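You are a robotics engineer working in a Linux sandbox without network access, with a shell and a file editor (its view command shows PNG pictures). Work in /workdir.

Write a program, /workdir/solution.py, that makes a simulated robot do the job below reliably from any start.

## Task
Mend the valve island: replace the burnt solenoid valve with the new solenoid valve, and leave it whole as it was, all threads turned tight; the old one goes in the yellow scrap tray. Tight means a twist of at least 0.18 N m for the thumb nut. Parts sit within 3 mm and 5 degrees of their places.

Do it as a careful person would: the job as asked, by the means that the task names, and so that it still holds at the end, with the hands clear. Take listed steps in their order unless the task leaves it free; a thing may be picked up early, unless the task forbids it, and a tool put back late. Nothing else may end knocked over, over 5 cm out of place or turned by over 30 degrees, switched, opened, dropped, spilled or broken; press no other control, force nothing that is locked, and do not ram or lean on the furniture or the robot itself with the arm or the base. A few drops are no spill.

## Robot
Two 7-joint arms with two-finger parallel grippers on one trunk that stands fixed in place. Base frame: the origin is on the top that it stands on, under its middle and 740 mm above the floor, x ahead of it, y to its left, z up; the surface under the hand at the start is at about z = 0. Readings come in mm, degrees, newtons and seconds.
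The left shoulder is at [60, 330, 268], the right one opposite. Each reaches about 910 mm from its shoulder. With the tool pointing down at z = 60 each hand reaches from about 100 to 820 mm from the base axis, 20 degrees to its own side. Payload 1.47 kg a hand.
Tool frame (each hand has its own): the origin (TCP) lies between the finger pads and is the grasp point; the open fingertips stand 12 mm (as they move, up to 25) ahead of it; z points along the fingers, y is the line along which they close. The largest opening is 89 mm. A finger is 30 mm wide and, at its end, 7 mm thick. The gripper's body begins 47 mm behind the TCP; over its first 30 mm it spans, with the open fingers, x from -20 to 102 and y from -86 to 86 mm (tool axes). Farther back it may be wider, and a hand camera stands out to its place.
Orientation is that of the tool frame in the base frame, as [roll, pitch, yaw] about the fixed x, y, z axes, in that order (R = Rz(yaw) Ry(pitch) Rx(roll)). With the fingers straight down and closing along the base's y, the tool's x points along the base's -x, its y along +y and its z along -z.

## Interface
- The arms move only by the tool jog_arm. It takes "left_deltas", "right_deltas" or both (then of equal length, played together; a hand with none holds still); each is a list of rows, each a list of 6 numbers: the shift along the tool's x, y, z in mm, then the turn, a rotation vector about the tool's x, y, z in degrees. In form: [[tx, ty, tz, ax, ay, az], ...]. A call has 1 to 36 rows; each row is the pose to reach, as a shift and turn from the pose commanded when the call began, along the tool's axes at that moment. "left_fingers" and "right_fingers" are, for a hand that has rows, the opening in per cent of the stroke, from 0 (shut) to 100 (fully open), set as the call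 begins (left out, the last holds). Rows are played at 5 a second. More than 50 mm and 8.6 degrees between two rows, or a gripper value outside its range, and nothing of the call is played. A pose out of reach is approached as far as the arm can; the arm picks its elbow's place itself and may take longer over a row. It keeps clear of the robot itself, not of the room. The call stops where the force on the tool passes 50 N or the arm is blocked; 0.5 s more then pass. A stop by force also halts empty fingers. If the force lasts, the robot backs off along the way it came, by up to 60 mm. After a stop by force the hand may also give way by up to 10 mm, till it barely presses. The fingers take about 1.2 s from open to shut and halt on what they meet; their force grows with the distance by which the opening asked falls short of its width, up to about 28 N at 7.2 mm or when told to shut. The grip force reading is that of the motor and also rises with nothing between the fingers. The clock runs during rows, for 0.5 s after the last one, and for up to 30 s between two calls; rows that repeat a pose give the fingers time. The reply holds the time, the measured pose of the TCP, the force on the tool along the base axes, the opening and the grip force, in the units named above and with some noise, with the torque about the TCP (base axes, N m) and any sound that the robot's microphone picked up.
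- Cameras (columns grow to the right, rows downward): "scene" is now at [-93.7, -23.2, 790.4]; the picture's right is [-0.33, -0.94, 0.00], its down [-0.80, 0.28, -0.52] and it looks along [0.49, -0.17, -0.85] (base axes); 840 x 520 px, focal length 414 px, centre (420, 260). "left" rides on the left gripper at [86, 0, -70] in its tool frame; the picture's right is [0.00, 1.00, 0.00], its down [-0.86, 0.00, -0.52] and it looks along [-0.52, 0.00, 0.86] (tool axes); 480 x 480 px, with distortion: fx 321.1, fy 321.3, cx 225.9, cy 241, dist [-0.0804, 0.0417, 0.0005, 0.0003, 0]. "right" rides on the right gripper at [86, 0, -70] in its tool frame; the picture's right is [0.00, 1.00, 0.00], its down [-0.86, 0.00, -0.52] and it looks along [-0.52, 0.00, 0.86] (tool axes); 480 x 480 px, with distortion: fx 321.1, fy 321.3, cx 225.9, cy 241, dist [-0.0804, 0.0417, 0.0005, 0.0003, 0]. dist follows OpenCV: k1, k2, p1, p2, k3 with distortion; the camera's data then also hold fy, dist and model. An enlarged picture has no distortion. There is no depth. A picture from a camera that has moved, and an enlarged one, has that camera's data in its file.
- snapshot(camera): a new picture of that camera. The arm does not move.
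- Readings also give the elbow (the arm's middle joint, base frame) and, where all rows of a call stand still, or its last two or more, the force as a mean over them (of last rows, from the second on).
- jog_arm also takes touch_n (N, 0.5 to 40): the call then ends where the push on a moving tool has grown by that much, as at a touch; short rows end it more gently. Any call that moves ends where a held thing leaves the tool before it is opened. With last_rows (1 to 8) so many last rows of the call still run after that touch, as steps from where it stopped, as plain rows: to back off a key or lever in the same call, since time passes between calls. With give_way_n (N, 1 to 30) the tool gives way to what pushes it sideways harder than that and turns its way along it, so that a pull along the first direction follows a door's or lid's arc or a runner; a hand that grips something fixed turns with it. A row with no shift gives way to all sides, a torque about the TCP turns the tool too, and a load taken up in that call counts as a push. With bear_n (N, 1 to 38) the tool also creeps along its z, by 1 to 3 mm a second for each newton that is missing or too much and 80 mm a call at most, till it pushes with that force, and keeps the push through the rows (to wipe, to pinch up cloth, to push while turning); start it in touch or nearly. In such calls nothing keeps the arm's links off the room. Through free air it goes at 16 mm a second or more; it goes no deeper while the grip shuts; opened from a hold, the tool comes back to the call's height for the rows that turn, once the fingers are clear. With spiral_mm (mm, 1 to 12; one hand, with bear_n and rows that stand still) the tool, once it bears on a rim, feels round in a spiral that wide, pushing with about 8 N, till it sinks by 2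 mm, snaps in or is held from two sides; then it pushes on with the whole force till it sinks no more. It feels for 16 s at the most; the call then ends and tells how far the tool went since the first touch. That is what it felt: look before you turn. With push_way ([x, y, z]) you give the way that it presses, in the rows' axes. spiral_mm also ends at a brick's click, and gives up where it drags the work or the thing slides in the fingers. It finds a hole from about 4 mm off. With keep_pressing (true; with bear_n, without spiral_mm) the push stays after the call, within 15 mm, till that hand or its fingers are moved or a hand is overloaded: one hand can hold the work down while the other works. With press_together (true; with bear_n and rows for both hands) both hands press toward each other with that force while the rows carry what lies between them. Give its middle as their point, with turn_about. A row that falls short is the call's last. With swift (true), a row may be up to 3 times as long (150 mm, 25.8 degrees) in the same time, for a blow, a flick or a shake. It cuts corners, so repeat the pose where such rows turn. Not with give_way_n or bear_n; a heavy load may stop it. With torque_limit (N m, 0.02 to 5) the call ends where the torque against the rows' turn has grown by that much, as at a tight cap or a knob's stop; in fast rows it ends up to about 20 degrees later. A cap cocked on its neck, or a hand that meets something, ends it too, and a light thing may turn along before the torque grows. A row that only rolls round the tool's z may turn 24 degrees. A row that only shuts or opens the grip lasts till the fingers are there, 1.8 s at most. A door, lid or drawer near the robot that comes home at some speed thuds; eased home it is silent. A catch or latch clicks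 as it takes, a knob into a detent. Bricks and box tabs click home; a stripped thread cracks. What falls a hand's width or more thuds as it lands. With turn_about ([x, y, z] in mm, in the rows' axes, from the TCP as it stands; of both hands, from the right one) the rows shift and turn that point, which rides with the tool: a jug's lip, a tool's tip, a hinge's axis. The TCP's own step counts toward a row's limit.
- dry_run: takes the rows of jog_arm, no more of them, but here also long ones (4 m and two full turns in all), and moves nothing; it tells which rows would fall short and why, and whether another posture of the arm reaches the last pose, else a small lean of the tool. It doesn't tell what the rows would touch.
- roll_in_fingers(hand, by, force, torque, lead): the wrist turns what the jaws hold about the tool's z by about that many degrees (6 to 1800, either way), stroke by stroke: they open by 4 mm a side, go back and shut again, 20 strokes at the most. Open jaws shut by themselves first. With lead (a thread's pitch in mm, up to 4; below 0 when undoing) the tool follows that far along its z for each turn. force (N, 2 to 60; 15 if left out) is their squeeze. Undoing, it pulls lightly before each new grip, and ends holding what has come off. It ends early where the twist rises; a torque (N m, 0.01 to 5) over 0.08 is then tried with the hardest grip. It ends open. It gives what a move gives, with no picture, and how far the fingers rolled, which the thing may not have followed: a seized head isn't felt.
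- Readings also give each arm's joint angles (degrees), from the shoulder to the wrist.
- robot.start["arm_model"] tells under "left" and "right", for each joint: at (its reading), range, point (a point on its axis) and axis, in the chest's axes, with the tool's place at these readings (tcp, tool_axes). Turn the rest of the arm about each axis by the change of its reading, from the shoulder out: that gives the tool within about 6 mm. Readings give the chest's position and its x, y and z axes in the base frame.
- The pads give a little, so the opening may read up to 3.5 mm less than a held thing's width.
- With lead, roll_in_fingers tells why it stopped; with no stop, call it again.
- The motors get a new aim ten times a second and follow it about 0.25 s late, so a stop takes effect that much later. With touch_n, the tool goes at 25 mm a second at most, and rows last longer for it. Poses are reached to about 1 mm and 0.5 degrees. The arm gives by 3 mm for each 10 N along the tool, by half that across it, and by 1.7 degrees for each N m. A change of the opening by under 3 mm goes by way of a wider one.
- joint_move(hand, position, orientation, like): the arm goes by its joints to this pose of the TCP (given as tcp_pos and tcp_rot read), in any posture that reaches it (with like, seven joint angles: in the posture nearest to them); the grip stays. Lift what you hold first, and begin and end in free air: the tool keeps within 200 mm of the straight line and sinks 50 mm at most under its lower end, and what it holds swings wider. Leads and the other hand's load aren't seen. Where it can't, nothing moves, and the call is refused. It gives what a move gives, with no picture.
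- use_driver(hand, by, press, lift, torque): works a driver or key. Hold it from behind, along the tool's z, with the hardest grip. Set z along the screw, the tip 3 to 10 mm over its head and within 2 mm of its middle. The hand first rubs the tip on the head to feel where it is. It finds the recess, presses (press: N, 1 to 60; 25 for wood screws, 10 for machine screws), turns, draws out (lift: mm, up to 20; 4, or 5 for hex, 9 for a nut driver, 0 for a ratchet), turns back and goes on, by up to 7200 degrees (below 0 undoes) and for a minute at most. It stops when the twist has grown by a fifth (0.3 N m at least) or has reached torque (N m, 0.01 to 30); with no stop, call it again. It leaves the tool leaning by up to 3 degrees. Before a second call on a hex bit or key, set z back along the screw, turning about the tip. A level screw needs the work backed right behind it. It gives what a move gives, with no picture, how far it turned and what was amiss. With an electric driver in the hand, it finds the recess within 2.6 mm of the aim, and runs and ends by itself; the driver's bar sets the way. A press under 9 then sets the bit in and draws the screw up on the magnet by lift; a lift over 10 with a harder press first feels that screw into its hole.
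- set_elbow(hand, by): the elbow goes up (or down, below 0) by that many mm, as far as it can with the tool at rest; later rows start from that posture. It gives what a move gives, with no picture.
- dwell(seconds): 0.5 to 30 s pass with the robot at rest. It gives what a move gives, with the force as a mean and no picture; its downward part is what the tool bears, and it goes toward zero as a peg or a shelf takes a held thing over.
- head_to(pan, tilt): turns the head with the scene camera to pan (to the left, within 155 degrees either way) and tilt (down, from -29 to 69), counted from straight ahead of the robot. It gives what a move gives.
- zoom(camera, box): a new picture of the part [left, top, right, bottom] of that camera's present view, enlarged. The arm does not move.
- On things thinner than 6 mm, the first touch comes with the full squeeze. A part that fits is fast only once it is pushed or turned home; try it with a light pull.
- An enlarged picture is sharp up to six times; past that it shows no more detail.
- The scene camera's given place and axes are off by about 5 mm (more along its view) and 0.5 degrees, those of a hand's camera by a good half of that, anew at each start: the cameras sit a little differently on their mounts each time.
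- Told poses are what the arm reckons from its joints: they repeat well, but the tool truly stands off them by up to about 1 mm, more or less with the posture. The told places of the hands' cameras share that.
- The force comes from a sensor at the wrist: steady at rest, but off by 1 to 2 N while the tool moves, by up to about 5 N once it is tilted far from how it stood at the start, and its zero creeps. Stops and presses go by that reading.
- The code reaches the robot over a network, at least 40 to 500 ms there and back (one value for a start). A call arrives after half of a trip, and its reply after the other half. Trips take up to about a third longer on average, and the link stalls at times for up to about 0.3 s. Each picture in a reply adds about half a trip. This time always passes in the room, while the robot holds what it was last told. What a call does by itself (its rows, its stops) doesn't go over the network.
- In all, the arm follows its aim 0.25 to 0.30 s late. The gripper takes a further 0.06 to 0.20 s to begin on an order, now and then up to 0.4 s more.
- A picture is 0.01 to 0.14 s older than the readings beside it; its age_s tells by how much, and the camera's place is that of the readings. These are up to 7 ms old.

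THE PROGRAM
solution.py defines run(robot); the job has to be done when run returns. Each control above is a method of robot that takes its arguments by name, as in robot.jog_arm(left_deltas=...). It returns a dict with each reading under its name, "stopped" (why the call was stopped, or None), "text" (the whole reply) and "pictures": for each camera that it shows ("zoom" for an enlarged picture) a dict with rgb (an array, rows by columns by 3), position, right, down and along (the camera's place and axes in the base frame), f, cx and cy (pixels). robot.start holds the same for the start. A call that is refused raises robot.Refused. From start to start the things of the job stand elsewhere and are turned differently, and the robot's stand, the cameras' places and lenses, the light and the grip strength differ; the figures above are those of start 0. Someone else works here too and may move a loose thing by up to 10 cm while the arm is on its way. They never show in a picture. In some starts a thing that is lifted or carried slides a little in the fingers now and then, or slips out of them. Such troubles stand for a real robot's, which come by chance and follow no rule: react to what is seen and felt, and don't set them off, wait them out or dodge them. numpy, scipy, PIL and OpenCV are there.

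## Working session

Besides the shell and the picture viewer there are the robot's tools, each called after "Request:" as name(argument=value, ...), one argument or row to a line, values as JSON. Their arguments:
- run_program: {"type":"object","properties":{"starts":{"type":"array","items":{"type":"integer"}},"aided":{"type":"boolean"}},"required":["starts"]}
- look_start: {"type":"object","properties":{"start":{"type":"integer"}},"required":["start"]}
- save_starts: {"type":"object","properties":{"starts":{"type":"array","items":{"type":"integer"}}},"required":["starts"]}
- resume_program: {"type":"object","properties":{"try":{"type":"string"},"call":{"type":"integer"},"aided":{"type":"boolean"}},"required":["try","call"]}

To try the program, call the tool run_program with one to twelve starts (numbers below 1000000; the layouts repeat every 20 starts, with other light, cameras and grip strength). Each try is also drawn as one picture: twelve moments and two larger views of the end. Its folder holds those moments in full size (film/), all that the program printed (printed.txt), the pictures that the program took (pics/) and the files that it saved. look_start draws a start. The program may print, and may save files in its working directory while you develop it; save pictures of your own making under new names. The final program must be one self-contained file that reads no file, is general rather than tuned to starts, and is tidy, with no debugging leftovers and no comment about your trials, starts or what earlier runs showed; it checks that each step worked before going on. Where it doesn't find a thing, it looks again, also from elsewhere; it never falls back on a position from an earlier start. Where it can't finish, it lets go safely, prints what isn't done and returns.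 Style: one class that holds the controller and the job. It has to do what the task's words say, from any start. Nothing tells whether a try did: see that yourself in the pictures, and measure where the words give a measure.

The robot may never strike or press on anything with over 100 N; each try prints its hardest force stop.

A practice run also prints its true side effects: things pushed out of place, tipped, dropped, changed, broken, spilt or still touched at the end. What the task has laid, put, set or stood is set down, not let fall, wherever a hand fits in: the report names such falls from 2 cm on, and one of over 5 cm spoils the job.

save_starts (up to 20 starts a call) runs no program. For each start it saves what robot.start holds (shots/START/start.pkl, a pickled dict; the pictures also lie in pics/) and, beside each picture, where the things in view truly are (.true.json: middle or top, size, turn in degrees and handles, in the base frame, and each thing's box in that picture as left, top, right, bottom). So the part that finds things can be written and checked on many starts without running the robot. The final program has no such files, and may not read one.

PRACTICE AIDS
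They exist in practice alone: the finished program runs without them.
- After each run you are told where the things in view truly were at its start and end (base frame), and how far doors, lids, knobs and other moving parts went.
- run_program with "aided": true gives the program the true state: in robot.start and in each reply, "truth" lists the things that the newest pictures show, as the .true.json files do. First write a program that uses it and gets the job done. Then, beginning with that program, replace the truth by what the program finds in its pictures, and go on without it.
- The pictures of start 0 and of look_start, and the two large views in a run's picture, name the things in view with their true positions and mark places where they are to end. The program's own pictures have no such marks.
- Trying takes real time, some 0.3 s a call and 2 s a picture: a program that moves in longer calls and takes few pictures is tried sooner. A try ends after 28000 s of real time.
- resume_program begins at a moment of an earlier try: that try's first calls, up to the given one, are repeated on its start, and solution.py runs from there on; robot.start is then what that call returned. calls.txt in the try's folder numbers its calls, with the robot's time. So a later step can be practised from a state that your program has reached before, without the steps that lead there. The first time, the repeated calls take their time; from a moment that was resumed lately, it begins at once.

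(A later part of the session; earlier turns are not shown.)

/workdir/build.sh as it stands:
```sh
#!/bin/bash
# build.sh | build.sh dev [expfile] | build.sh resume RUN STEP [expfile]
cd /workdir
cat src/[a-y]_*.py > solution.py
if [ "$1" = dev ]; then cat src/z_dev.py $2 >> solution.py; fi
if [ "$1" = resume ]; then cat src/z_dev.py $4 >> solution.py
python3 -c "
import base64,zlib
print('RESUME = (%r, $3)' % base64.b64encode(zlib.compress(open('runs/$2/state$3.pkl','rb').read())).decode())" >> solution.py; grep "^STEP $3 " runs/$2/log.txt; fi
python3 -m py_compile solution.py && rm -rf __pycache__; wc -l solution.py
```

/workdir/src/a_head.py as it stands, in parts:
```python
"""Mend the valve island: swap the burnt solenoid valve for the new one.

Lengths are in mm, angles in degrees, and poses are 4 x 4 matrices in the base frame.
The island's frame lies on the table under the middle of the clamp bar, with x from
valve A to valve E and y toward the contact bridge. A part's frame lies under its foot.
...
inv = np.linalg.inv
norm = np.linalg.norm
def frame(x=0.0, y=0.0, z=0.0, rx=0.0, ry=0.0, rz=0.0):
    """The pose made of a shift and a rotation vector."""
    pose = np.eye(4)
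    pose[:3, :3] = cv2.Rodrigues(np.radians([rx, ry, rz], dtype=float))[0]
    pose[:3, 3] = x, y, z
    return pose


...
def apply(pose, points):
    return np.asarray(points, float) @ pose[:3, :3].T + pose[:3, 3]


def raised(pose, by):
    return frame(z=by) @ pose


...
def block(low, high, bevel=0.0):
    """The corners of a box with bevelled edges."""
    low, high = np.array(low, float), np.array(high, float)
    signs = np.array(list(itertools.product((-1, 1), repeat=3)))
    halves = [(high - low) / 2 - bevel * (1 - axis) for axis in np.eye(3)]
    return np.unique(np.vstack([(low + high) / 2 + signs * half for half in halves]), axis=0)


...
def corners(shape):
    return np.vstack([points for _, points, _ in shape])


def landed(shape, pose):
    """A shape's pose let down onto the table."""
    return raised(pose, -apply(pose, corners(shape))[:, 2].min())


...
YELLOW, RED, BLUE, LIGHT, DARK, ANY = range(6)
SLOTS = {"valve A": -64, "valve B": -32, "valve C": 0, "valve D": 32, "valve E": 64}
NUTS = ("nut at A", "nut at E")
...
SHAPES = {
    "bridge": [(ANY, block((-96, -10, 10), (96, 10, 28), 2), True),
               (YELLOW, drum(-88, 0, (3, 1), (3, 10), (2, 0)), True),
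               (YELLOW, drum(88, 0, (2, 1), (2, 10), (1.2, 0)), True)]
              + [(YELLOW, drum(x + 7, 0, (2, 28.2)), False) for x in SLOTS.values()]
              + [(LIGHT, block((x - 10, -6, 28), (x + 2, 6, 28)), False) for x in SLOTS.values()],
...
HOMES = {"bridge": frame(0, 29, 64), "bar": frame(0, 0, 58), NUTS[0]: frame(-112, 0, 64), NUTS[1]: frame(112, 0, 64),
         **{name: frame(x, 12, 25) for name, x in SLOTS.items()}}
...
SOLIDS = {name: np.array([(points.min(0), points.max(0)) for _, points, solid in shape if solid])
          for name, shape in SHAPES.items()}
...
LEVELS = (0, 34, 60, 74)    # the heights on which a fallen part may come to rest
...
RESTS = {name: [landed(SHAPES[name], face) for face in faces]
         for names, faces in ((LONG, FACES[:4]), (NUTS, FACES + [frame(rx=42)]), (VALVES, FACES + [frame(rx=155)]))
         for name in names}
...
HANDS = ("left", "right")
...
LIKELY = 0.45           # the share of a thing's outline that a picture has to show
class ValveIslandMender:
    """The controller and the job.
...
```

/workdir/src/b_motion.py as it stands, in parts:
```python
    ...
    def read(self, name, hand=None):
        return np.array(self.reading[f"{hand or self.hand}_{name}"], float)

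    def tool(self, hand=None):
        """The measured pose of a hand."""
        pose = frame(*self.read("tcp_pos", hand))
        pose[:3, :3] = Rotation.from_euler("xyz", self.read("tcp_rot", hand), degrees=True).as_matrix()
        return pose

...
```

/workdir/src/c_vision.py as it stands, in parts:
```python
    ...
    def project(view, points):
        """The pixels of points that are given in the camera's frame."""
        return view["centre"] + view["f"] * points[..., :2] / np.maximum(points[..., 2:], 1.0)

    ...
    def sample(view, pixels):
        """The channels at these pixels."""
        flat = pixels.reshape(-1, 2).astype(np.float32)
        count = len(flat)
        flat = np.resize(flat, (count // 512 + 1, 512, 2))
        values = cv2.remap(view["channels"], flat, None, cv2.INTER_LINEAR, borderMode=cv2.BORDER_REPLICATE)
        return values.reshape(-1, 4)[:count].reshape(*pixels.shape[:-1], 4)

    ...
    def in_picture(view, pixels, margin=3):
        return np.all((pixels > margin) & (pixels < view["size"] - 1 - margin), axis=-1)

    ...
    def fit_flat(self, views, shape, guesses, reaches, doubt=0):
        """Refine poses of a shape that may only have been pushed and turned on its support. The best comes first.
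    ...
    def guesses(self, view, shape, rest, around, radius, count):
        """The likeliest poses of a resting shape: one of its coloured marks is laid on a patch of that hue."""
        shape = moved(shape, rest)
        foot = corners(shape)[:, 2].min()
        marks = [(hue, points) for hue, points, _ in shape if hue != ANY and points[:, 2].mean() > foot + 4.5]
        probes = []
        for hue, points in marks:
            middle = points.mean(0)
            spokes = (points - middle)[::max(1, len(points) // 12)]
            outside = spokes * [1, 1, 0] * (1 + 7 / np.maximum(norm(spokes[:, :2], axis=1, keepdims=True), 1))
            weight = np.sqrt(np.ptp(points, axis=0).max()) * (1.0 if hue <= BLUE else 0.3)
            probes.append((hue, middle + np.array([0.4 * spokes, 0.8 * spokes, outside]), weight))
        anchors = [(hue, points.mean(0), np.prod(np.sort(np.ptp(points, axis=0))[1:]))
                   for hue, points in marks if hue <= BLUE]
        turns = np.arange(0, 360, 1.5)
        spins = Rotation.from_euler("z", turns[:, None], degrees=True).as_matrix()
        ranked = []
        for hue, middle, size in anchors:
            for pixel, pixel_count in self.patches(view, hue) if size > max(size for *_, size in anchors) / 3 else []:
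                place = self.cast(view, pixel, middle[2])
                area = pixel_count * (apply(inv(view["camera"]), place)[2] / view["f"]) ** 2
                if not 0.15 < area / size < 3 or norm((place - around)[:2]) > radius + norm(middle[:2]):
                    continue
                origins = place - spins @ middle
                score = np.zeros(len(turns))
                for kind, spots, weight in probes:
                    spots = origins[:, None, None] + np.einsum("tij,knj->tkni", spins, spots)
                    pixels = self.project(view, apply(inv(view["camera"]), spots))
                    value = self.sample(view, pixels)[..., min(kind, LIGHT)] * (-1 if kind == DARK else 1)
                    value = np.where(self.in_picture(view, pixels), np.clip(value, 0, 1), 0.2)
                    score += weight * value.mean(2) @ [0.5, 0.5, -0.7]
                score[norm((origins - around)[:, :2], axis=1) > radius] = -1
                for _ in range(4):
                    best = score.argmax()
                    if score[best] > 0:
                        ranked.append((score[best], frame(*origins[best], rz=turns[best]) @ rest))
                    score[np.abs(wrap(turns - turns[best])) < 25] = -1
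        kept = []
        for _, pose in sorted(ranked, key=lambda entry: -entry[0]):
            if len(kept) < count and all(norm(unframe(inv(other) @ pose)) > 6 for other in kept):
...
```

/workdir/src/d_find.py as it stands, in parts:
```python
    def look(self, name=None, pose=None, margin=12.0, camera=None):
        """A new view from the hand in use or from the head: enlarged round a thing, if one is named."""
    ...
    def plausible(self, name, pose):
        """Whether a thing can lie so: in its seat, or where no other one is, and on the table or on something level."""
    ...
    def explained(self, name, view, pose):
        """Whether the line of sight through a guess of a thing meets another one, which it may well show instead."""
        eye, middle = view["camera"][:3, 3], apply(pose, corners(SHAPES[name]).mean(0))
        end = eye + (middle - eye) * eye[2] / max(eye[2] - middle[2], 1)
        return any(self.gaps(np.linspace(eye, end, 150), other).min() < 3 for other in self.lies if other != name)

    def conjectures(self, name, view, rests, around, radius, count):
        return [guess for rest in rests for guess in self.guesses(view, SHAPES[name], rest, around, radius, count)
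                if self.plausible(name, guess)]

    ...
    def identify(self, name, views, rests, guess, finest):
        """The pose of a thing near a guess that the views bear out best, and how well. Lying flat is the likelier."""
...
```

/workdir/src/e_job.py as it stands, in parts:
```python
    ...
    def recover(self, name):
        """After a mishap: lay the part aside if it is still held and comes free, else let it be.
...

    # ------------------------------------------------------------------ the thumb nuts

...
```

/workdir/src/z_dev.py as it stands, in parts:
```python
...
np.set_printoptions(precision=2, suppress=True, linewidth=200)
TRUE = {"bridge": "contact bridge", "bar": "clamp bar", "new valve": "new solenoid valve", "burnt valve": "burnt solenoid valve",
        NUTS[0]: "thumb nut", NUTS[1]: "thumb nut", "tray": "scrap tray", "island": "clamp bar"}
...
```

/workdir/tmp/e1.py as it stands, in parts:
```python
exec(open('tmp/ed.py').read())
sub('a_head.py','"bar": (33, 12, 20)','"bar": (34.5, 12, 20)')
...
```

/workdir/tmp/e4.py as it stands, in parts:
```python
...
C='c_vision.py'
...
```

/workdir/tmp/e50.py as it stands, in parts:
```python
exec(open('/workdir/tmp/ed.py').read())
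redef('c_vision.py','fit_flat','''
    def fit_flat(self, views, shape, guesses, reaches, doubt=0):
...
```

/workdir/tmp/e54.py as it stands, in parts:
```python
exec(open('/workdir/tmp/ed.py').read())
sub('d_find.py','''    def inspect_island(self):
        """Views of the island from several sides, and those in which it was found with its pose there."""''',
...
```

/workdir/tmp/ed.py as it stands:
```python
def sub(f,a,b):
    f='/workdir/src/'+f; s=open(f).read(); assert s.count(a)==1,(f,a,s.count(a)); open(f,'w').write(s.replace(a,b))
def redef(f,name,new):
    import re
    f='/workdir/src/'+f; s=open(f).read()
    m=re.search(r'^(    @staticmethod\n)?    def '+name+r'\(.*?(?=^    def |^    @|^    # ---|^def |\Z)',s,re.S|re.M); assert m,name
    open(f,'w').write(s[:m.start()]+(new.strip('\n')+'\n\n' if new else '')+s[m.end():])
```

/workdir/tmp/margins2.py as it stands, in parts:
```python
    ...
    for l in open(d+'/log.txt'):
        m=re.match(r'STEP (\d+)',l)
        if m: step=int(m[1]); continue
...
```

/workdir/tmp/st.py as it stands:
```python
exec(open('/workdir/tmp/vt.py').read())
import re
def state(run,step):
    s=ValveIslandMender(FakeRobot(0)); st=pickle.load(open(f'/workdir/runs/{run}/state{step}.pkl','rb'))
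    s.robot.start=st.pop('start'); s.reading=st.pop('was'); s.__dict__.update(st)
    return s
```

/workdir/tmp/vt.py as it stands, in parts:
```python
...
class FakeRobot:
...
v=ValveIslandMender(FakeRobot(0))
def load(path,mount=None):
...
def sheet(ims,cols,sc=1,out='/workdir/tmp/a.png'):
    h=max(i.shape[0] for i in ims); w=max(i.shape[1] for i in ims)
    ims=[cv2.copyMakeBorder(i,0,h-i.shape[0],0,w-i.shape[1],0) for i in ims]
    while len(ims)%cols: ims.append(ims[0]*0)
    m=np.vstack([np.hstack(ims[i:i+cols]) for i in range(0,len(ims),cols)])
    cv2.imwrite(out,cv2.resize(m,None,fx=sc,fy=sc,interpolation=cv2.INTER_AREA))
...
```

View /workdir/tmp/a.png

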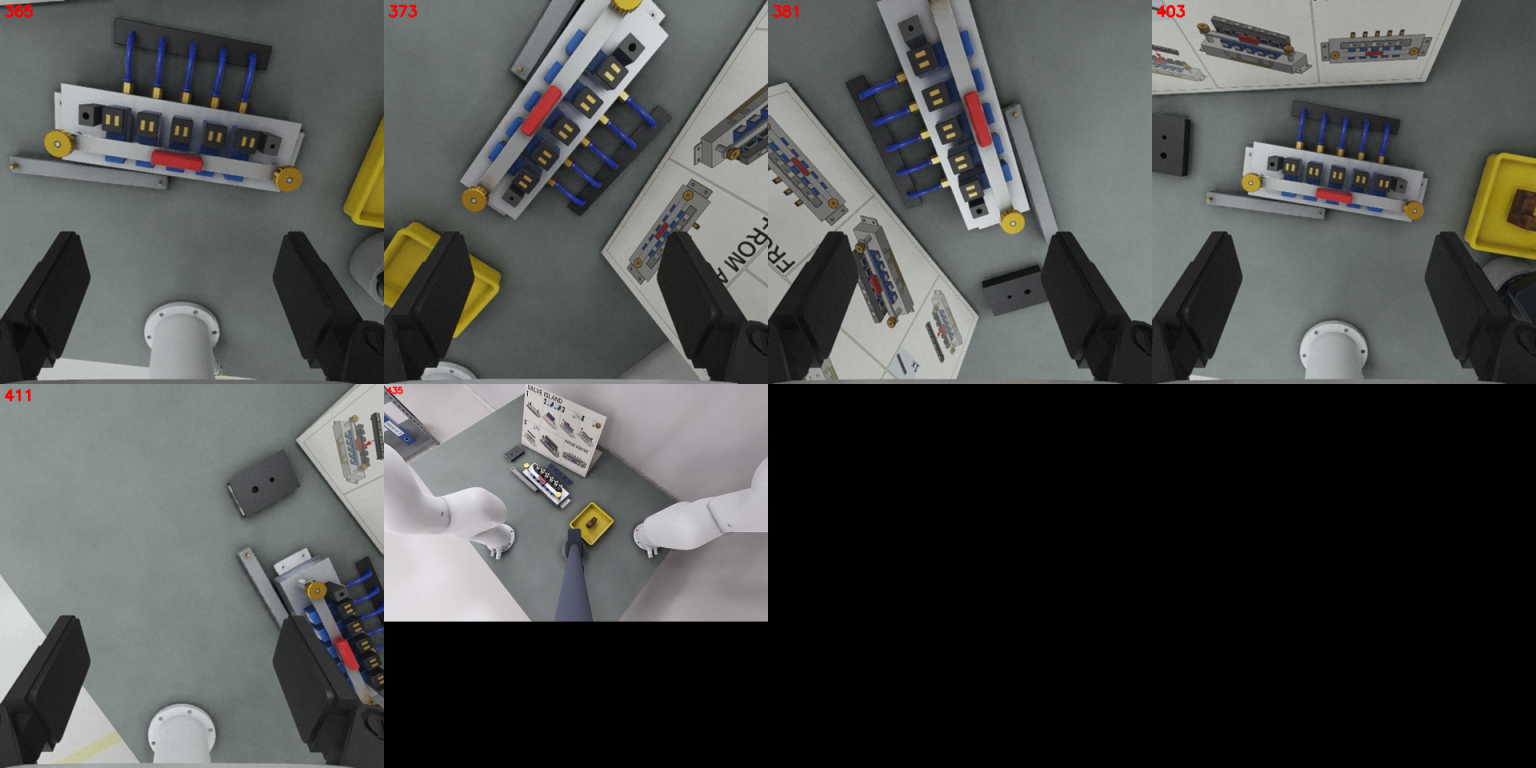

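```bash
cd /workdir && cat tmp/vt.py; cat tmp/x_drop.py; cat tmp/t22.py; cat tmp/rec.sh
```

```text
import sys,pickle,time,glob,json,os
exec(''.join(open('/workdir/src/'+f).read() for f in sorted(os.listdir('/workdir/src')) if f[0] in 'abcdefg'))
np.set_printoptions(precision=2,suppress=True,linewidth=200)
class FakeRobot:
    Refused=KeyError
    def __init__(s,n): s.start=pickle.load(open(f'/workdir/shots/{n}/start.pkl','rb'))
v=ValveIslandMender(FakeRobot(0))
def load(path,mount=None):
    p=pickle.load(open(path,'rb'))
    if p['rgb'].ndim<3: p['rgb']=cv2.imdecode(p['rgb'],1)
    if p.get('tool') is None:
        v.note_camera('scene',p)
        if p.get('mount') is not None and p['mount'][2,3]>300: v.mount['scene']=p['mount']
        w=v.make_view(p,'scene'); w['rgb']=p['rgb']; return w,p
    T=p['tool']; v.tool=lambda h=None:T; v.hand='right'; v.reading['right_opening']=p['opening']
    v.mount['right']=p['mount'] if mount is None else mount
    w=v.make_view(p,'right'); w['rgb']=p['rgb']; w['tool']=T; return w,p
def draw(w,shape,pose,txt='',im=None,tol=.64):
    im=w['rgb'][:,:,::-1].copy() if im is None else im
    if pose is not None:
        e=v.edges(w,shape,pose,tol/.64*1.2); px=v.project(w,apply(inv(w['camera'])@pose,e['places']))
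        for q,c,m in zip(px,e['clear'],e['miss']): cv2.circle(im,(int(q[0]*16),int(q[1]*16)),20,(0,255,0) if c>.5 and abs(m)<tol else (255,0,255),-1,cv2.LINE_AA,4)
    cv2.putText(im,txt,(5,20),0,.6,(0,0,255),2); return im
def sheet(ims,cols,sc=1,out='/workdir/tmp/a.png'):
    h=max(i.shape[0] for i in ims); w=max(i.shape[1] for i in ims)
    ims=[cv2.copyMakeBorder(i,0,h-i.shape[0],0,w-i.shape[1],0) for i in ims]
    while len(ims)%cols: ims.append(ims[0]*0)
    m=np.vstack([np.hstack(ims[i:i+cols]) for i in range(0,len(ims),cols)])
    cv2.imwrite(out,cv2.resize(m,None,fx=sc,fy=sc,interpolation=cv2.INTER_AREA))
def truth(n):
    th={}
    for c in ('scene','left','right'):
        for t in json.load(open(f'/workdir/shots/{n}/pics/000_{c}.true.json'))['things']: th[t['name']]=t
    return th


DevBase = Dev
class Dev(DevBase):
    """practice only: lets parts go at random moments to exercise the recovery"""
    SALT, CHANCE, ONLY = 3, 0.4, None
    plan = None
    def carry(s, name, deliver):
        if not hasattr(s, "rng"):
            s.rng = np.random.default_rng([s.SALT, int(abs(s.mount["scene"][0, 3]) * 100)])
        want = s.rng.random() < s.CHANCE and (s.ONLY is None or s.step in s.ONLY)
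        s.plan = s.rng.choice([0.25, 0.5, 0.75, 1.0]) if want else None
        return super().carry(name, deliver)
    def swing(s, goal, angles):
        if s.held and s.plan:
            share, s.plan = s.plan, None
            a = s.read("joint angles") * (1 - share) + angles * share
            super().swing(goal if share == 1 else s.links(s.hand, a)[0], a)
            s.log.write(f"     DROP {s.held} at {s.part(s.tool() @ s.grip)}\n"); print("drop", s.step, s.held)
            s.call("jog_arm", **s.rows([s.aim[s.hand]] * 2), **{s.hand + "_fingers": float(min(100, (s.width + 5) / 0.9))})
            s.call("jog_arm", **s.rows([s.aim[s.hand]]), **{s.hand + "_fingers": 0})
            s.check_held()
        return super().swing(goal, angles)
exec(open('/workdir/tmp/st.py').read())
def pose_of(s,p,x,z):
    z=np.array(z,float); z/=norm(z); x=np.array(x,float); x-=z*(x@z); x/=norm(x); m=frame(*p); m[:3,:3]=np.c_[x,np.cross(z,x),z]; return s.island@m
def show(s,name,k=5):
    t=time.time(); n=0
    for hand,hold,width,gap,fit in s.grasps(name,HANDS):
        T=s.lies[name]@hold; s.held,s.width,s.grip=name,width,inv(hold)
        print('  ',hand,'hold',hold[:3,3].round(1),'y',hold[:3,1].round(1),'lean',round(180-tilt(T)),'w',round(width,1),'gap',round(gap,1),'hover',round(s.room_to_grip(hand,backed(T,HOVER),89,name)),'rest tilt',round(tilt(s.best_rest())),f'{time.time()-t:.1f}s'); s.held=None
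        n+=1
        if n>=k: break
    if not n: print('  none',time.time()-t)
if __name__=='__main__':
    for run,step,vv,name,p,x,z in (('026_start0',6,158,'burnt valve',[189.9,-46.8,16.9],[.2,-.23,.95],[.72,.69,.02]),('026_start1',7,259,'new valve',[-22.1,165.3,10],[0,0,1],[-.4,-.92,0])):
        s=state(run,step); s.lies=pickle.load(open(f'/workdir/runs/{run}/v{vv}.pkl','rb'))['lies']; s.lies[name]=pose_of(s,p,x,z); print(run); show(s,name)
#!/bin/bash
# digest of recoveries
for R in "$@"; do echo "== $R"; awk '/^STEP/{on=0; st=$2} /DROP|recover/{if(!on) print "-- step " st; on=1} on' runs/$R/log.txt | grep -E "^--|DROP|FOUND|grasp |FAILED|SLID|REFUSED|stops so far.*STOP|pass_over/close_on/fingers|ident3" | sed -E 's/\[ +/[/g; s/  +/ /g; s/ d\[[^]]*\] at \[[^]]*\] x\[[^]]*\] z\[[^]]*\]//; s/ y\[[^]]*\]//; s/ x\[[^]]*\]//' | cut -c1-${W:-130}; done
```

```bash
cd /workdir && cat > tmp/t60.py <<'EOF'
exec(open('/workdir/tmp/st.py').read())
s=state('043_start312',99)
for n in (365,403,411):
    w,p=load(f'/workdir/runs/043_start312/v{n}.pkl')
    print(n,w['rgb'].shape,w['f'],[t for t in p['truth'] if 'bridge' in t['name']])
    true=s.island@frame(-102.5,-46.3,rz=2)@RESTS['bridge'][3]
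    px=v.project(w,apply(inv(w['camera'])@true,[(-88,0,2),(88,0,2)])); print(px)
    for q in px.astype(int):
        print(w['channels'][q[1]-7:q[1]+8,q[0]-7:q[0]+8,0].max(), (w['channels'][q[1]-9:q[1]+10,q[0]-9:q[0]+10,0]>.55).sum())
    g=s.guesses(w,SHAPES['bridge'],RESTS['bridge'][3],s.island[:3,3],1000,60)
    print(len(g),[(i,(inv(s.island)@x)[:2,3].round()) for i,x in enumerate(g) if norm((x-true)[:2,3])<60])
w,p=load(f'/workdir/runs/043_start312/v365.pkl')
sheet([w['rgb'][:,:,::-1].copy(),cv2.cvtColor(np.clip(w['channels'][...,0]*200,0,255).astype(np.uint8),8),cv2.cvtColor(np.clip(128+w['channels'][...,3]*80,0,255).astype(np.uint8),8)],3,.7)
EOF
python3 tmp/t60.py
```

```text
365 (480, 480, 3) 309.0 [{'name': 'contact bridge', 'centre': [357.0, 255.0, 14.0], 'size': [192.0, 20.0, 28.0], 'yaw': -133.0, 'tilt': 180, 'foot_top_z': [0.0, 28.0]}]
[[ 14.43 208.44]
 [199.84 230.33]]
1.1170406 48
0.7256342 8
60 [(13, array([-110.,  -11.])), (14, array([-110.,  -11.])), (19, array([-103.,  -44.])), (32, array([-147.,  -36.])), (49, array([-141.,  -31.])), (52, array([-147.,  -36.]))]
403 (480, 480, 3) 309.0 [{'name': 'contact bridge', 'centre': [357.0, 255.0, 14.0], 'size': [192.0, 20.0, 28.0], 'yaw': -133.0, 'tilt': 180, 'foot_top_z': [0.0, 28.0]}]
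[[ 70.53 249.55]
 [209.6  268.55]]
0.9016102 16
0.40204418 0
60 [(12, array([-110.,  -12.])), (16, array([-110.,  -12.]))]
411 (480, 480, 3) 309.0 [{'name': 'contact bridge', 'centre': [357.0, 255.0, 14.0], 'size': [192.0, 20.0, 28.0], 'yaw': -133.0, 'tilt': 180, 'foot_top_z': [0.0, 28.0]}]
[[309.29 213.78]
 [374.04 326.22]]
0.8327622 12
0.05453759 0
60 []
```

View /workdir/tmp/a.png

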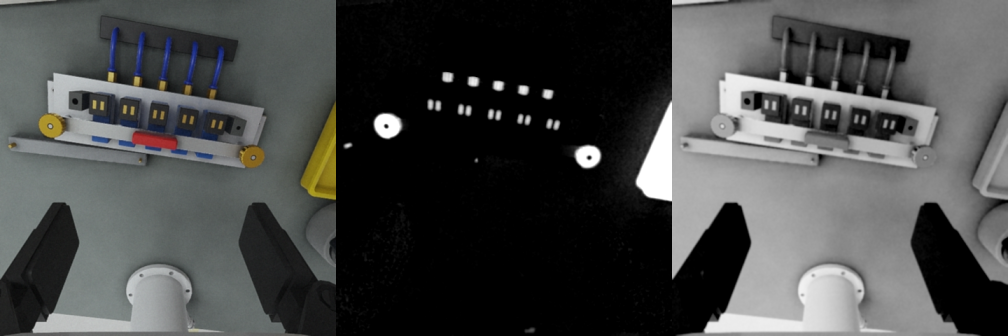

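```bash
cd /workdir; nproc; free -g | head -2; df -h /workdir | tail -1; cat > tmp/mkbench.py <<'EOF'
# collect the whole views of searches for loose parts, with truth
exec(open('/workdir/tmp/st.py').read())
TRUE = {"bridge": "contact bridge", "bar": "clamp bar", "new valve": "new solenoid valve", "burnt valve": "burnt solenoid valve", NUTS[0]: "thumb nut", NUTS[1]: "thumb nut"}
STEPN={1:'bridge',2:NUTS[0],3:NUTS[1],4:'bar',6:'burnt valve',7:'new valve',8:'bar',9:NUTS[0],10:NUTS[1],11:'bridge'}
out=[]
for d in sorted(glob.glob('runs/0*')):
    if int(d[5:8])<26 or not os.path.exists(d+'/log.txt'): continue
    L=open(d+'/log.txt').read().split('\n'); step=0; sid=0; k=0
    for i,l in enumerate(L):
        m=re.match(r'STEP (\d+)',l)
        if m: step=int(m[1])
        if 'FOUND' in l: sid+=1; k=0
        m=re.match(r'#(\d+) (\S*search/recognise/look) (\w+) \[0, 0, (480, 480|840, 520)\]',l)
        if not m or step==0: continue
        nxt=[x for x in L[i+1:i+4] if not x.startswith('     cpu')]
        if nxt and nxt[0].startswith('     ident'): continue
        name=None
        for x in L[i:]:
            mm=re.match(r'\s+FOUND (.*?) \[',x)
            if mm: name=mm[1]; break
            if x.startswith(('STEP','FAILED')): break
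        name=name or STEPN.get(step)
        if name not in TRUE: continue
        f=f'{d}/v{int(m[1]):03d}.pkl'
        if not os.path.exists(f): continue
        p=pickle.load(open(f,'rb'))
        ts=[t for t in p['truth'] or [] if t['name']==TRUE[name]]
        if name in NUTS:
            o=p['lies'].get(NUTS[1-NUTS.index(name)])
            ts=[t for t in ts if o is None or norm(np.array(t['centre'][:2])-o[:2,3])>8]
        k+=1
        if len(ts)==1 and 'island' in p: out.append(dict(run=d[5:],step=step,n=int(m[1]),name=name,cam=m[3],k=k,sid=sid,truth=ts[0]))
pickle.dump(out,open('tmp/bench.pkl','wb'))
import collections
print(len(out),collections.Counter(o['name'] for o in out),collections.Counter(o['cam']=='scene' for o in out),len({(o['run'],o['sid']) for o in out}))
print(collections.Counter((o['name'][:3],int(round(o['truth']['tilt']/45)*45)) for o in out))
EOF
python3 tmp/mkbench.py
```

```text
2
               total        used        free      shared  buff/cache   available
Mem:               3           0           3           0           0           3
/dev/vda        252G  7.7G   74G  10% /
364 Counter({'nut at A': 84, 'bridge': 74, 'bar': 64, 'burnt valve': 59, 'new valve': 57, 'nut at E': 26}) Counter({False: 331, True: 33}) 279
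Counter({('bur', 90): 51, ('nut', 0): 51, ('bar', 0): 44, ('bri', 0): 32, ('nut', 180): 29, ('bri', 90): 25, ('new', 90): 23, ('nut', 90): 20, ('bri', 180): 17, ('new', 135): 12, ('new', 0): 11, ('bar', 90): 11, ('new', 45): 11, ('nut', 45): 10, ('bar', 45): 9, ('bur', 0): 6, ('bur', 135): 2})
```

```bash
cd /workdir && cat > tmp/bench.py <<'EOF'
# bench.py TAG : rank of the first good guess in each recorded search view
import os; os.environ['OMP_NUM_THREADS']=os.environ['OPENBLAS_NUM_THREADS']='1'
exec(open('/workdir/tmp/st.py').read())
cv2.setNumThreads(1)
B=pickle.load(open('/workdir/tmp/bench.pkl','rb'))
def setup(o):
    w,p=load(f"/workdir/runs/{o['run'] if o['run'][0]=='0' else o['run']}/v{o['n']:03d}.pkl")
    s=ValveIslandMender(FakeRobot(0)); s.island=p['island']; s.lies=dict(p['lies']); s.homes={k:s.island@h for k,h in HOMES.items()}
    slot=[k for k in SLOTS if k not in s.lies]
    if slot: s.homes['new valve']=s.homes['burnt valve']=s.homes[slot[0]]
    w['hiding'].append((s.island,SOLIDS['manifold'][0]+[[1],[-1]]))
    return s,w
def middle(name,g):
    c=corners(SHAPES[name]); return apply(g,(c.min(0)+c.max(0))/2)
def one(o):
    s,w=setup(o); name=o['name']; near=s.lies.get(name); t=time.process_time()
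    rests=[raised(r,l) for l in LEVELS for r in RESTS[name]]
    if hasattr(s,'shortlist'): G=s.shortlist(name,w,rests,near,[])
    else:
        gs=s.conjectures(name,w,rests,s.island[:3,3],1000,60)
        gs.sort(key=lambda g:norm((g-near)[:2,3])+1000*s.explained(name,w,g)); G=[]
        for g in gs:
            if len(G)<6 and all(norm((g-x)[:3,3])>35 for x in G): G.append(g)
    e=[norm((middle(name,g)-o['truth']['centre'])[:2]) for g in G]
    px=s.project(w,apply(inv(w['camera']),o['truth']['centre']))
    return dict(o,e=e,t=time.process_time()-t,inpic=bool(s.in_picture(w,px)))
def report(R):
    import collections
    for name in ('bridge','bar','nut','new valve','burnt valve'):
        r=[x for x in R if x['name'].startswith(name) and x['inpic']]
        rank=[next((i for i,e in enumerate(x['e']) if e<25),9) for x in r]
        print(f"{name:12} n{len(r)}",sorted(collections.Counter(rank).items()),'t %.1f'%np.mean([x['t'] for x in r] or [0]))
if __name__=='__main__':
    from multiprocessing import Pool
    sel=[o for o in B if len(sys.argv)<3 or o['name'].startswith(tuple(sys.argv[2:]))]
    R=Pool(2).map(one,sel,1); pickle.dump(R,open(f'/workdir/tmp/bench_{sys.argv[1]}.pkl','wb')); report(R)
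EOF
time python3 tmp/bench.py old
```

```text
bridge       n72 [(0, 37), (1, 2), (2, 3), (3, 1), (4, 1), (5, 2), (9, 26)] t 9.1
bar          n64 [(0, 64)] t 0.4
nut          n108 [(0, 106), (3, 1), (9, 1)] t 1.9
new valve    n50 [(0, 33), (1, 5), (2, 4), (3, 2), (4, 1), (5, 1), (9, 4)] t 2.5
burnt valve  n49 [(0, 40), (1, 1), (2, 4), (3, 1), (4, 2), (5, 1)] t 0.9
real	9m33.144s
user	18m38.035s
sys	0m4.182s
```

```bash
cd /workdir && cat > tmp/miss.py <<'EOF'
import pickle,sys,numpy as np
R=pickle.load(open(f'/workdir/tmp/bench_{sys.argv[1]}.pkl','rb'))
for x in R:
    rank=next((i for i,e in enumerate(x['e']) if e<25),9)
    if x['inpic'] and rank>=int(sys.argv[2]): print(x['run'],x['n'],x['name'],x['cam'],'tilt',x['truth']['tilt'],'z',x['truth']['foot_top_z'],'rank',rank,np.round(x['e']).astype(int))
EOF
python3 tmp/miss.py old 4
```

```text
026_start12 181 burnt valve left tilt 90 z [4.0, 60.0] rank 4 [97 99 98 96  3  7]
026_start12 204 burnt valve left tilt 90 z [4.0, 60.0] rank 5 [115 122  96 115 102  11]
026_start12 238 burnt valve scene tilt 90 z [4.0, 60.0] rank 4 [396 406 427  26  18  14]
026_start2 82 nut at A right tilt 90 z [-5.0, 29.0] rank 9 [281 274 355]
026_start3 434 bridge right tilt 90 z [0.0, 20.0] rank 5 [59 60 70 71 78 12]
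026_start3 481 bridge right tilt 90 z [0.0, 20.0] rank 9 [ 70  97  78 120 156  95]
026_start3 489 bridge right tilt 90 z [0.0, 20.0] rank 9 [ 92 112  69  72  84 111]
026_start33 44 bridge right tilt 1 z [69.0, 99.0] rank 9 [30 39 34 31 46 59]
026_start33 216 new valve right tilt 139 z [-9.0, 58.0] rank 5 [89 72 86 64 93 20]
026_start33 225 new valve scene tilt 139 z [-9.0, 58.0] rank 4 [48 78 25 56 22 21]
026_start33 264 new valve scene tilt 139 z [-9.0, 58.0] rank 9 [ 70  46  29 143 141 146]
026_start33 274 new valve scene tilt 139 z [-9.0, 58.0] rank 9 [ 77  37  83  29  73 108]
026_start33 296 new valve scene tilt 139 z [-9.0, 58.0] rank 9 [112 134 158 160 146 147]
027_start10 41 bridge right tilt 90 z [0.0, 20.0] rank 9 [102 101 110  90 106 110]
027_start10 49 bridge right tilt 90 z [0.0, 20.0] rank 9 [ 89  99 102 104  89 123]
027_start10 57 bridge right tilt 90 z [0.0, 20.0] rank 9 [ 94  93 104  83  88  99]
027_start10 65 bridge scene tilt 90 z [0.0, 20.0] rank 5 [ 81  90  95  87 128   2]
029_start6 44 bridge right tilt 1 z [69.0, 99.0] rank 9 [30 45 58 81 70 72]
029_start7 46 bridge right tilt 4 z [66.0, 108.0] rank 9 [27 33 36 63 81 91]
029_start9 446 bridge right tilt 90 z [0.0, 20.0] rank 9 [85 78 78 97 93 81]
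033_start123 549 bridge right tilt 180 z [0.0, 28.0] rank 9 [ 78  68 101 130  55  58]
033_start123 557 bridge right tilt 180 z [0.0, 28.0] rank 9 [ 73  83  87  55  57 148]
033_start123 565 bridge right tilt 180 z [0.0, 28.0] rank 9 [88 97 86 71 59 62]
033_start123 573 bridge scene tilt 180 z [0.0, 28.0] rank 9 [ 65  61  94  29 139  45]
033_start124 43 bridge right tilt 0 z [70.0, 98.0] rank 9 [39 27 52 49 58 70]
033_start130 178 new valve right tilt 90 z [0.0, 56.0] rank 9 [413 412 433 339 416 411]
034_start152 406 bridge left tilt 4 z [63.0, 103.0] rank 9 [ 58  58  62  61 100 110]
034_start156 314 bridge right tilt 0 z [0.0, 28.0] rank 4 [31 61 32 34  8 71]
043_start312 365 bridge left tilt 180 z [0.0, 28.0] rank 9 [122  91  95  90 127 203]
043_start312 381 bridge left tilt 180 z [0.0, 28.0] rank 9 [ 96 111 103 173 127 120]
043_start312 393 bridge scene tilt 180 z [0.0, 28.0] rank 9 [118 194 112  87 124 175]
043_start312 403 bridge left tilt 180 z [0.0, 28.0] rank 9 [122  87  56 127 195 195]
043_start312 411 bridge left tilt 180 z [0.0, 28.0] rank 9 [165 177 191 165 201 206]
043_start312 425 bridge left tilt 180 z [0.0, 28.0] rank 9 [104 155 129  78 196 185]
043_start312 435 bridge scene tilt 180 z [0.0, 28.0] rank 9 [176 139 176 205 208 123]
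043_start312 448 bridge scene tilt 180 z [0.0, 28.0] rank 9 [129 206 200 205 152 246]
043_start312 460 bridge scene tilt 180 z [0.0, 28.0] rank 9 [138  84 108 131 120 180]
043_start312 470 bridge scene tilt 180 z [0.0, 28.0] rank 9 [119 167 197 121 107 107]
043_start312 481 bridge scene tilt 180 z [0.0, 28.0] rank 9 [805 814 834 850 870 865]
```

```bash
cd /workdir && cp -r src tmp/src_043 && cat > tmp/e2.py <<'EOF'
exec(open('tmp/ed.py').read())
sub('c_vision.py','''        """The likeliest poses of a resting shape: one of its coloured marks is laid on a patch of that hue."""
''','''        """The likeliest poses of a resting shape: one of its coloured marks is laid on a patch of that hue.

        It is turned about that mark till the other marks show their hues, and a plain body its long sides.
        """
''')
sub('c_vision.py','''        anchors = [(hue, points.mean(0), np.prod(''','''        if shape[0][0] == ANY:
            low, high = shape[0][1].min(0), shape[0][1].max(0)
            rails = [np.linspace((low[0], y, high[2]), (high[0], y, high[2]), 12)
                     for y in (low[1] + 4, high[1] - 4, low[1] - 5, high[1] + 5)]
            probes.append((ANY, np.array(rails), 3.0))
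        anchors = [(hue, points.mean(0), np.prod(''')
sub('c_vision.py','''                    value = self.sample(view, pixels)[..., min(kind, LIGHT)] * (-1 if kind == DARK else 1)
                    value = np.where(self.in_picture(view, pixels), np.clip(value, 0, 1), 0.2)
                    score += weight * value.mean(2) @ [0.5, 0.5, -0.7]
''','''                    value = np.where(self.in_picture(view, pixels)[..., None], self.sample(view, pixels), 0.2)
                    if kind == ANY:
                        score += weight * np.tanh(norm(np.median(value[:, :2] - value[:, 2:], axis=2), axis=2) / 0.6).mean(1)
                    else:
                        value = np.clip(value[..., min(kind, LIGHT)] * (-1 if kind == DARK else 1), 0, 1)
                        score += weight * value.mean(2) @ [0.5, 0.5, -0.7]
''')
redef('d_find.py','explained','''
    def unexplained(self, name, view):
        """A view with the colours wiped out wherever it shows another thing than this one."""
        mask = np.zeros(view["size"][::-1], np.uint8)
        for other in self.lies.keys() - {name}:
            for low, high in SOLIDS[other]:
                seen = apply(inv(view["camera"]) @ self.lies[other], block(low - 3, high + 3))
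                if seen[:, 2].min() > 15:
                    cv2.fillConvexPoly(mask, cv2.convexHull(self.project(view, seen).astype(np.int32)), 1)
        return {**view, "channels": view["channels"] * np.float32([[1, 1, 1, 1], [0, 0, 0, 1]])[mask]}
''')
redef('d_find.py','recognise','''
    def shortlist(self, name, view, rests, near, wrong):
        """The likeliest poses of a thing in a view: well outlined, near a place, and in colours that nothing else explains."""
        def remoteness(pose):
            return 0 if near is None else norm((pose - near)[:2, 3]) / 1500

        ranked = []
        for bonus, shown in ((0.15, self.unexplained(name, view)), (0, view)):
            guesses = self.conjectures(name, shown, rests, self.island[:3, 3], 1000, 6)
            fits = self.fit_flat([view], SHAPES[name], sorted(guesses, key=remoteness)[:40], (8, 3))
            ranked += [(score + bonus - remoteness(pose), pose) for pose, score in fits if self.plausible(name, pose)]
        kept = list(wrong)
        for _, pose in sorted(ranked, key=lambda entry: -entry[0]):
            if all(norm((pose - other)[:3, 3]) > 35 for other in kept):
                kept.append(pose)
        return kept[len(wrong):][:6]

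    def recognise(self, name, camera, rests=(np.eye(4),), near=None, wrong=()):
        """Look for a thing, and closer at each likely place but the wrong ones. Returns its pose, or None."""
        for guess in self.shortlist(name, self.look(camera=camera), rests, near, wrong):
            pose, score = self.identify(name, [self.look(name, guess, 40, camera)], rests, guess,
                                        1.8 if camera == "scene" else 1.2)
            if score > (0.35 if name == "island" else LIKELY) and self.plausible(name, pose):
                return pose
        return None
''')
EOF
python3 tmp/e2.py && cat > tmp/bench2.py <<'EOF'
# bench2.py TAG [names]: store all candidates with their scores, so that rankings can be tried quickly
exec(open('/workdir/tmp/bench.py').read().split("if __name__")[0])
def cands(o):
    s,w=setup(o); name=o['name']; near=s.lies.get(name); t=time.process_time()
    rests=[raised(r,l) for l in LEVELS for r in RESTS[name]]; C=[]
    for un,shown in ((1,s.unexplained(name,w)),(0,w)):
        for ri,rest in enumerate(rests):
            gs=[g for g in s.guesses(shown,SHAPES[name],rest,s.island[:3,3],1000,30)]
            gs=[(i,g) for i,g in enumerate(gs) if s.plausible(name,g)]
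            for j,(i,g) in enumerate(gs):
                e=norm((middle(name,g)-o['truth']['centre'])[:2])
                c=dict(un=un,ri=ri,i=i,j=j,e0=e,d=norm((g-near)[:2,3]),g=g)
                if j<4 or e<15:
                    p,sc=s.fit_flat([w],SHAPES[name],[g],(8,3))[0]
                    c.update(p=p,sc=sc,e=norm((middle(name,p)-o['truth']['centre'])[:2]),ok=s.plausible(name,p))
                C.append(c)
    px=s.project(w,apply(inv(w['camera']),o['truth']['centre']))
    return dict(o,C=C,t=time.process_time()-t,inpic=bool(s.in_picture(w,px)))
if __name__=='__main__':
    from multiprocessing import Pool
    old=pickle.load(open('/workdir/tmp/bench_old.pkl','rb'))
    sel=[o for k,(o,x) in enumerate(zip(B,old)) if x['inpic'] and (not x['e'] or x['e'][0]>=25 or k%6==0) and (len(sys.argv)<3 or o['name'].startswith(tuple(sys.argv[2:])))]
    print(len(sel),flush=True)
    R=Pool(2).map(cands,sel,1); pickle.dump(R,open(f'/workdir/tmp/bench_{sys.argv[1]}.pkl','wb'))
EOF
(time python3 tmp/bench2.py c1) 2>&1 | tail -5
```

```text
112

real	7m27.316s
user	14m39.058s
sys	0m1.389s
```

```bash
cd /workdir && cat > tmp/rank.py <<'EOF'
import pickle,sys,numpy as np,collections
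from numpy.linalg import norm
R=pickle.load(open(f'/workdir/tmp/bench_{sys.argv[1]}.pkl','rb'))
def rank(x,J,bonus,scale,lev):
    C=[c for c in x['C'] if c['j']<J and c['ok']]
    nr={'bridge':4,'bar':4}.get(x['name'],7)
    C.sort(key=lambda c:-(c['sc']+bonus*c['un']-c['d']/scale-lev*(c['ri']>=nr)))
    kept=[]
    for c in C:
        if all(norm((c['p']-k['p'])[:3,3])>35 for k in kept): kept.append(c)
    return next((i for i,c in enumerate(kept[:6]) if c['e']<25),9),kept[:6]
if __name__=='__main__':
    for J in (2,3,4):
      for bonus in (0,.15,.3,1):
        for scale in (500,1500):
          for lev in (0,.1):
            r=np.array([rank(x,J,bonus,scale,lev)[0] for x in R]); print(J,bonus,scale,lev,'first',(r==0).sum(),'top3',(r<3).sum(),'top6',(r<9).sum(),len(r))
    print(collections.Counter(x['name'] for x in R),{n:round(np.mean([x['t'] for x in R if x['name']==n]),1) for n in {x['name'] for x in R}})
EOF
python3 tmp/rank.py c1
```

```text
2 0 500 0 first 82 top3 87 top6 98 112
2 0 500 0.1 first 85 top3 95 top6 104 112
2 0 1500 0 first 86 top3 93 top6 103 112
2 0 1500 0.1 first 89 top3 100 top6 105 112
2 0.15 500 0 first 90 top3 95 top6 103 112
2 0.15 500 0.1 first 92 top3 101 top6 105 112
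2 0.15 1500 0 first 91 top3 104 top6 105 112
2 0.15 1500 0.1 first 98 top3 103 top6 105 112
2 0.3 500 0 first 94 top3 102 top6 105 112
2 0.3 500 0.1 first 98 top3 104 top6 105 112
2 0.3 1500 0 first 96 top3 104 top6 105 112
2 0.3 1500 0.1 first 98 top3 104 top6 105 112
2 1 500 0 first 93 top3 101 top6 104 112
2 1 500 0.1 first 96 top3 101 top6 104 112
2 1 1500 0 first 94 top3 102 top6 104 112
2 1 1500 0.1 first 97 top3 101 top6 104 112
3 0 500 0 first 83 top3 87 top6 97 112
3 0 500 0.1 first 86 top3 96 top6 101 112
3 0 1500 0 first 86 top3 94 top6 102 112
3 0 1500 0.1 first 89 top3 100 top6 104 112
3 0.15 500 0 first 90 top3 94 top6 102 112
3 0.15 500 0.1 first 93 top3 101 top6 103 112
3 0.15 1500 0 first 93 top3 103 top6 104 112
3 0.15 1500 0.1 first 97 top3 103 top6 104 112
3 0.3 500 0 first 94 top3 102 top6 104 112
3 0.3 500 0.1 first 98 top3 103 top6 105 112
3 0.3 1500 0 first 98 top3 102 top6 104 112
3 0.3 1500 0.1 first 98 top3 101 top6 105 112
3 1 500 0 first 93 top3 100 top6 102 112
3 1 500 0.1 first 97 top3 100 top6 103 112
3 1 1500 0 first 97 top3 100 top6 103 112
3 1 1500 0.1 first 97 top3 100 top6 104 112
4 0 500 0 first 82 top3 89 top6 95 112
4 0 500 0.1 first 88 top3 92 top6 101 112
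4 0 1500 0 first 86 top3 94 top6 101 112
4 0 1500 0.1 first 87 top3 99 top6 104 112
4 0.15 500 0 first 90 top3 95 top6 102 112
4 0.15 500 0.1 first 92 top3 100 top6 103 112
4 0.15 1500 0 first 92 top3 104 top6 104 112
4 0.15 1500 0.1 first 95 top3 103 top6 104 112
4 0.3 500 0 first 94 top3 101 top6 104 112
4 0.3 500 0.1 first 97 top3 103 top6 105 112
4 0.3 1500 0 first 98 top3 103 top6 104 112
4 0.3 1500 0.1 first 97 top3 101 top6 105 112
4 1 500 0 first 93 top3 100 top6 102 112
4 1 500 0.1 first 96 top3 100 top6 103 112
4 1 1500 0 first 97 top3 101 top6 103 112
4 1 1500 0.1 first 96 top3 100 top6 104 112
Counter({'bridge': 43, 'new valve': 24, 'nut at A': 19, 'burnt valve': 16, 'bar': 8, 'nut at E': 2}) {'bar': np.float64(3.3), 'nut at A': np.float64(3.8), 'bridge': np.float64(12.7), 'nut at E': np.float64(3.2), 'burnt valve': np.float64(3.2), 'new valve': np.float64(6.8)}
```

```bash
cd /workdir && cat > tmp/rank2.py <<'EOF'
exec(open('/workdir/tmp/rank.py').read().split("if __name__")[0])
for x in R:
    r,k=rank(x,2,.3,1500,.1)
    if r>0:
        good=[c for c in x['C'] if c['e0']<15]
        print(x['run'],x['n'],x['name'],x['cam'],'tilt',x['truth']['tilt'],x['truth']['foot_top_z'],'rank',r,[(int(c['e']),round(c['sc'],2),c['un']) for c in k[:3]],'| good',sorted([(round(float(c['sc']),2),c['un'],c['ri'],c['j']) for c in good])[::-1][:3])
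EOF
python3 tmp/rank2.py c1 | sed 's/np.float64//g'
```

```text
026_start12 181 burnt valve left tilt 90 [4.0, 60.0] rank 1 [(35, (0.38), 0), (13, (0.31), 0), (16, (0.3), 0)] | good [(0.38, 0, 11, 3), (0.37, 0, 12, 0), (0.36, 0, 7, 0)]
026_start12 189 burnt valve left tilt 90 [4.0, 60.0] rank 1 [(31, (0.45), 0), (23, (0.37), 0), (24, (0.26), 0)] | good [(0.4, 0, 7, 0), (0.37, 0, 11, 0), (0.36, 0, 13, 3)]
026_start12 204 burnt valve left tilt 90 [4.0, 60.0] rank 5 [(121, (0.34), 0), (101, (0.26), 0), (425, (0.36), 0)] | good [(0.42, 0, 11, 7), (0.39, 0, 11, 6), (0.38, 0, 9, 11)]
026_start12 229 burnt valve scene tilt 90 [4.0, 60.0] rank 2 [(426, (0.32), 1), (423, (0.26), 1), (19, (0.49), 0)] | good [(0.49, 0, 12, 0), (0.46, 0, 7, 4), (0.43, 0, 8, 4)]
026_start12 238 burnt valve scene tilt 90 [4.0, 60.0] rank 2 [(419, (0.3), 1), (412, (0.24), 1), (24, (0.4), 0)] | good [(0.49, 0, 12, 0), (0.42, 0, 12, 3), (0.39, 0, 7, 5)]
026_start2 82 nut at A right tilt 90 [-5.0, 29.0] rank 9 [(269, (0.51), 0), (352, (0.43), 0)] | good []
033_start123 573 bridge scene tilt 180 [0.0, 28.0] rank 9 [(322, (0.28), 1), (233, (0.31), 1), (282, (0.33), 1)] | good []
033_start130 178 new valve right tilt 90 [0.0, 56.0] rank 9 [(341, (0.42), 0), (337, (0.41), 0), (353, (0.34), 0)] | good []
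043_start312 393 bridge scene tilt 180 [0.0, 28.0] rank 9 [(155, (0.58), 0), (275, (0.53), 0), (246, (0.53), 0)] | good []
043_start312 425 bridge left tilt 180 [0.0, 28.0] rank 2 [(28, (0.57), 1), (39, (0.57), 1), (12, (0.28), 1)] | good [(0.64, 1, 3, 2), (0.64, 0, 3, 3), (0.64, 0, 3, 2)]
043_start312 435 bridge scene tilt 180 [0.0, 28.0] rank 9 [(274, (0.56), 0), (132, (0.55), 0), (246, (0.51), 0)] | good []
043_start312 448 bridge scene tilt 180 [0.0, 28.0] rank 2 [(88, (0.45), 1), (55, (0.34), 1), (15, (0.24), 1)] | good []
043_start312 470 bridge scene tilt 180 [0.0, 28.0] rank 9 [(75, (0.38), 1), (110, (0.45), 1), (94, (0.48), 1)] | good []
043_start312 481 bridge scene tilt 180 [0.0, 28.0] rank 9 [(828, (0.29), 1), (957, (0.25), 1)] | good []
```

```bash
cd /workdir && cat > tmp/e3.py <<'EOF'
exec(open('tmp/ed.py').read())
redef('d_find.py','shortlist','''
    def shortlist(self, name, view, rests, near, wrong):
        """The likeliest poses of a thing in a view, but the wrong ones.

        It counts for a pose if its colours belong to no other thing, if it lies on the table, and if it is near another.
        """
        ranked = []
        for bonus, shown in ((0.3, self.unexplained(name, view)), (0, view)):
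            guesses = [guess for rest in rests for guess in
                       self.conjectures(name, shown, [rest], self.island[:3, 3], 1000, 30)[:2 if rests[1:] else 8]]
            for pose, score in self.fit_flat([view], SHAPES[name], guesses, (8, 3)):
                aloft = apply(pose, corners(SHAPES[name]))[:, 2].min() > 6
                far = 0 if near is None else norm((pose - near)[:2, 3])
                ranked.append((score + bonus - 0.1 * aloft - far / 1500, pose))
        kept = list(wrong)
        for _, pose in sorted(ranked, key=lambda entry: -entry[0]):
            if self.plausible(name, pose) and all(norm((pose - other)[:3, 3]) > 35 for other in kept):
                kept.append(pose)
        return kept[len(wrong):][:6]
''')
EOF
python3 tmp/e3.py; sed -n 355,366p runs/043_start312/calls.txt | cut -c1-150; cat > tmp/x_rec.py <<'EOF'


DevBase = Dev
class Dev(DevBase):
    """practice only: resume in the middle of a step, with a recovery of the named part first"""
    def steps(s):
        def go():
            s.step = 11
            s.lies["bridge"] = landed(SHAPES["bridge"], s.homes["bridge"]); s.width = 20
            s.aim = {hand: s.tool(hand) for hand in HANDS}
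            s.recover("bridge")
        return [("recover", go)] + super().steps()
EOF
./build.sh resume 043_start312 11 tmp/x_rec.py
```

```text
355 773.3 s jog_arm
356 774.8 s jog_arm
357 774.9 s zoom
358 776.2 s jog_arm
359 777.7 s jog_arm
360 779.7 s joint_move
361 781.1 s jog_arm
362 783.4 s jog_arm
363 785.3 s jog_arm
364 788.2 s joint_move
365 788.3 s zoom
366 800.6 s zoom
STEP 11 after call 351
1646 solution.py
```

Request:
resume_program(
  try="043_start312",
  call=360,
  aided=true,
)

```text
start 312: the program ran to its end; ended at 1075 s after 113 calls; force stops 0; side effects: none; picture: runs/044_start312/film.png
truly, at the start (base frame, mm): clamp bar middle [317.0, 150.0, 69.0], turned -135.0 degrees; solenoid valve middle [371.0, 187.0, 50.0], turned -135.0 degrees; solenoid valve middle [348.0, 164.0, 50.0], turned -135.0 degrees; solenoid valve middle [325.0, 141.0, 50.0], turned -135.0 degrees; new solenoid valve middle [421.0, 329.0, 25.0], turned -49.0 degrees; solenoid valve middle [280.0, 96.0, 50.0], turned -135.0 degrees; thumb nut middle [396.0, 229.0, 72.0], turned -135.0 degrees; thumb nut middle [238.0, 71.0, 72.0], turned -135.0 degrees; contact bridge middle [337.0, 129.0, 78.0], turned -135.0 degrees; burnt solenoid valve middle [303.0, 119.0, 50.0], turned -135.0 degrees; yellow scrap tray top [120.0, -78.0, 4.0], turned -135.0 degrees; leaflet middle [564.0, 69.0, 133.0], turned -123.0 degrees; valve holder middle [523.0, 325.0, 8.0], turned -135.0 degrees; scrap tray middle [120.0, -78.0, 15.0], turned -135.0 degrees
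truly, at the end (base frame, mm): clamp bar middle [317.0, 149.0, 69.0], turned -135.0 degrees; solenoid valve middle [371.0, 187.0, 50.0], turned -135.0 degrees; solenoid valve middle [348.0, 164.0, 50.0], turned -135.0 degrees; solenoid valve middle [325.0, 141.0, 50.0], turned -135.0 degrees; new solenoid valve middle [303.0, 119.0, 50.0], turned -135.0 degrees; solenoid valve middle [280.0, 96.0, 50.0], turned -135.0 degrees; thumb nut middle [396.0, 229.0, 72.0], turned -120.0 degrees; thumb nut middle [238.0, 71.0, 72.0], turned -158.0 degrees; contact bridge middle [337.0, 130.0, 78.0], turned -135.0 degrees; burnt solenoid valve middle [121.0, -78.0, 29.0], turned 45.0 degrees; yellow scrap tray top [120.0, -78.0, 4.0], turned -135.0 degrees; leaflet middle [564.0, 69.0, 133.0], turned -123.0 degrees; valve holder middle [523.0, 325.0, 8.0], turned -135.0 degrees; scrap tray middle [120.0, -78.0, 15.0], turned -135.0 degrees
```

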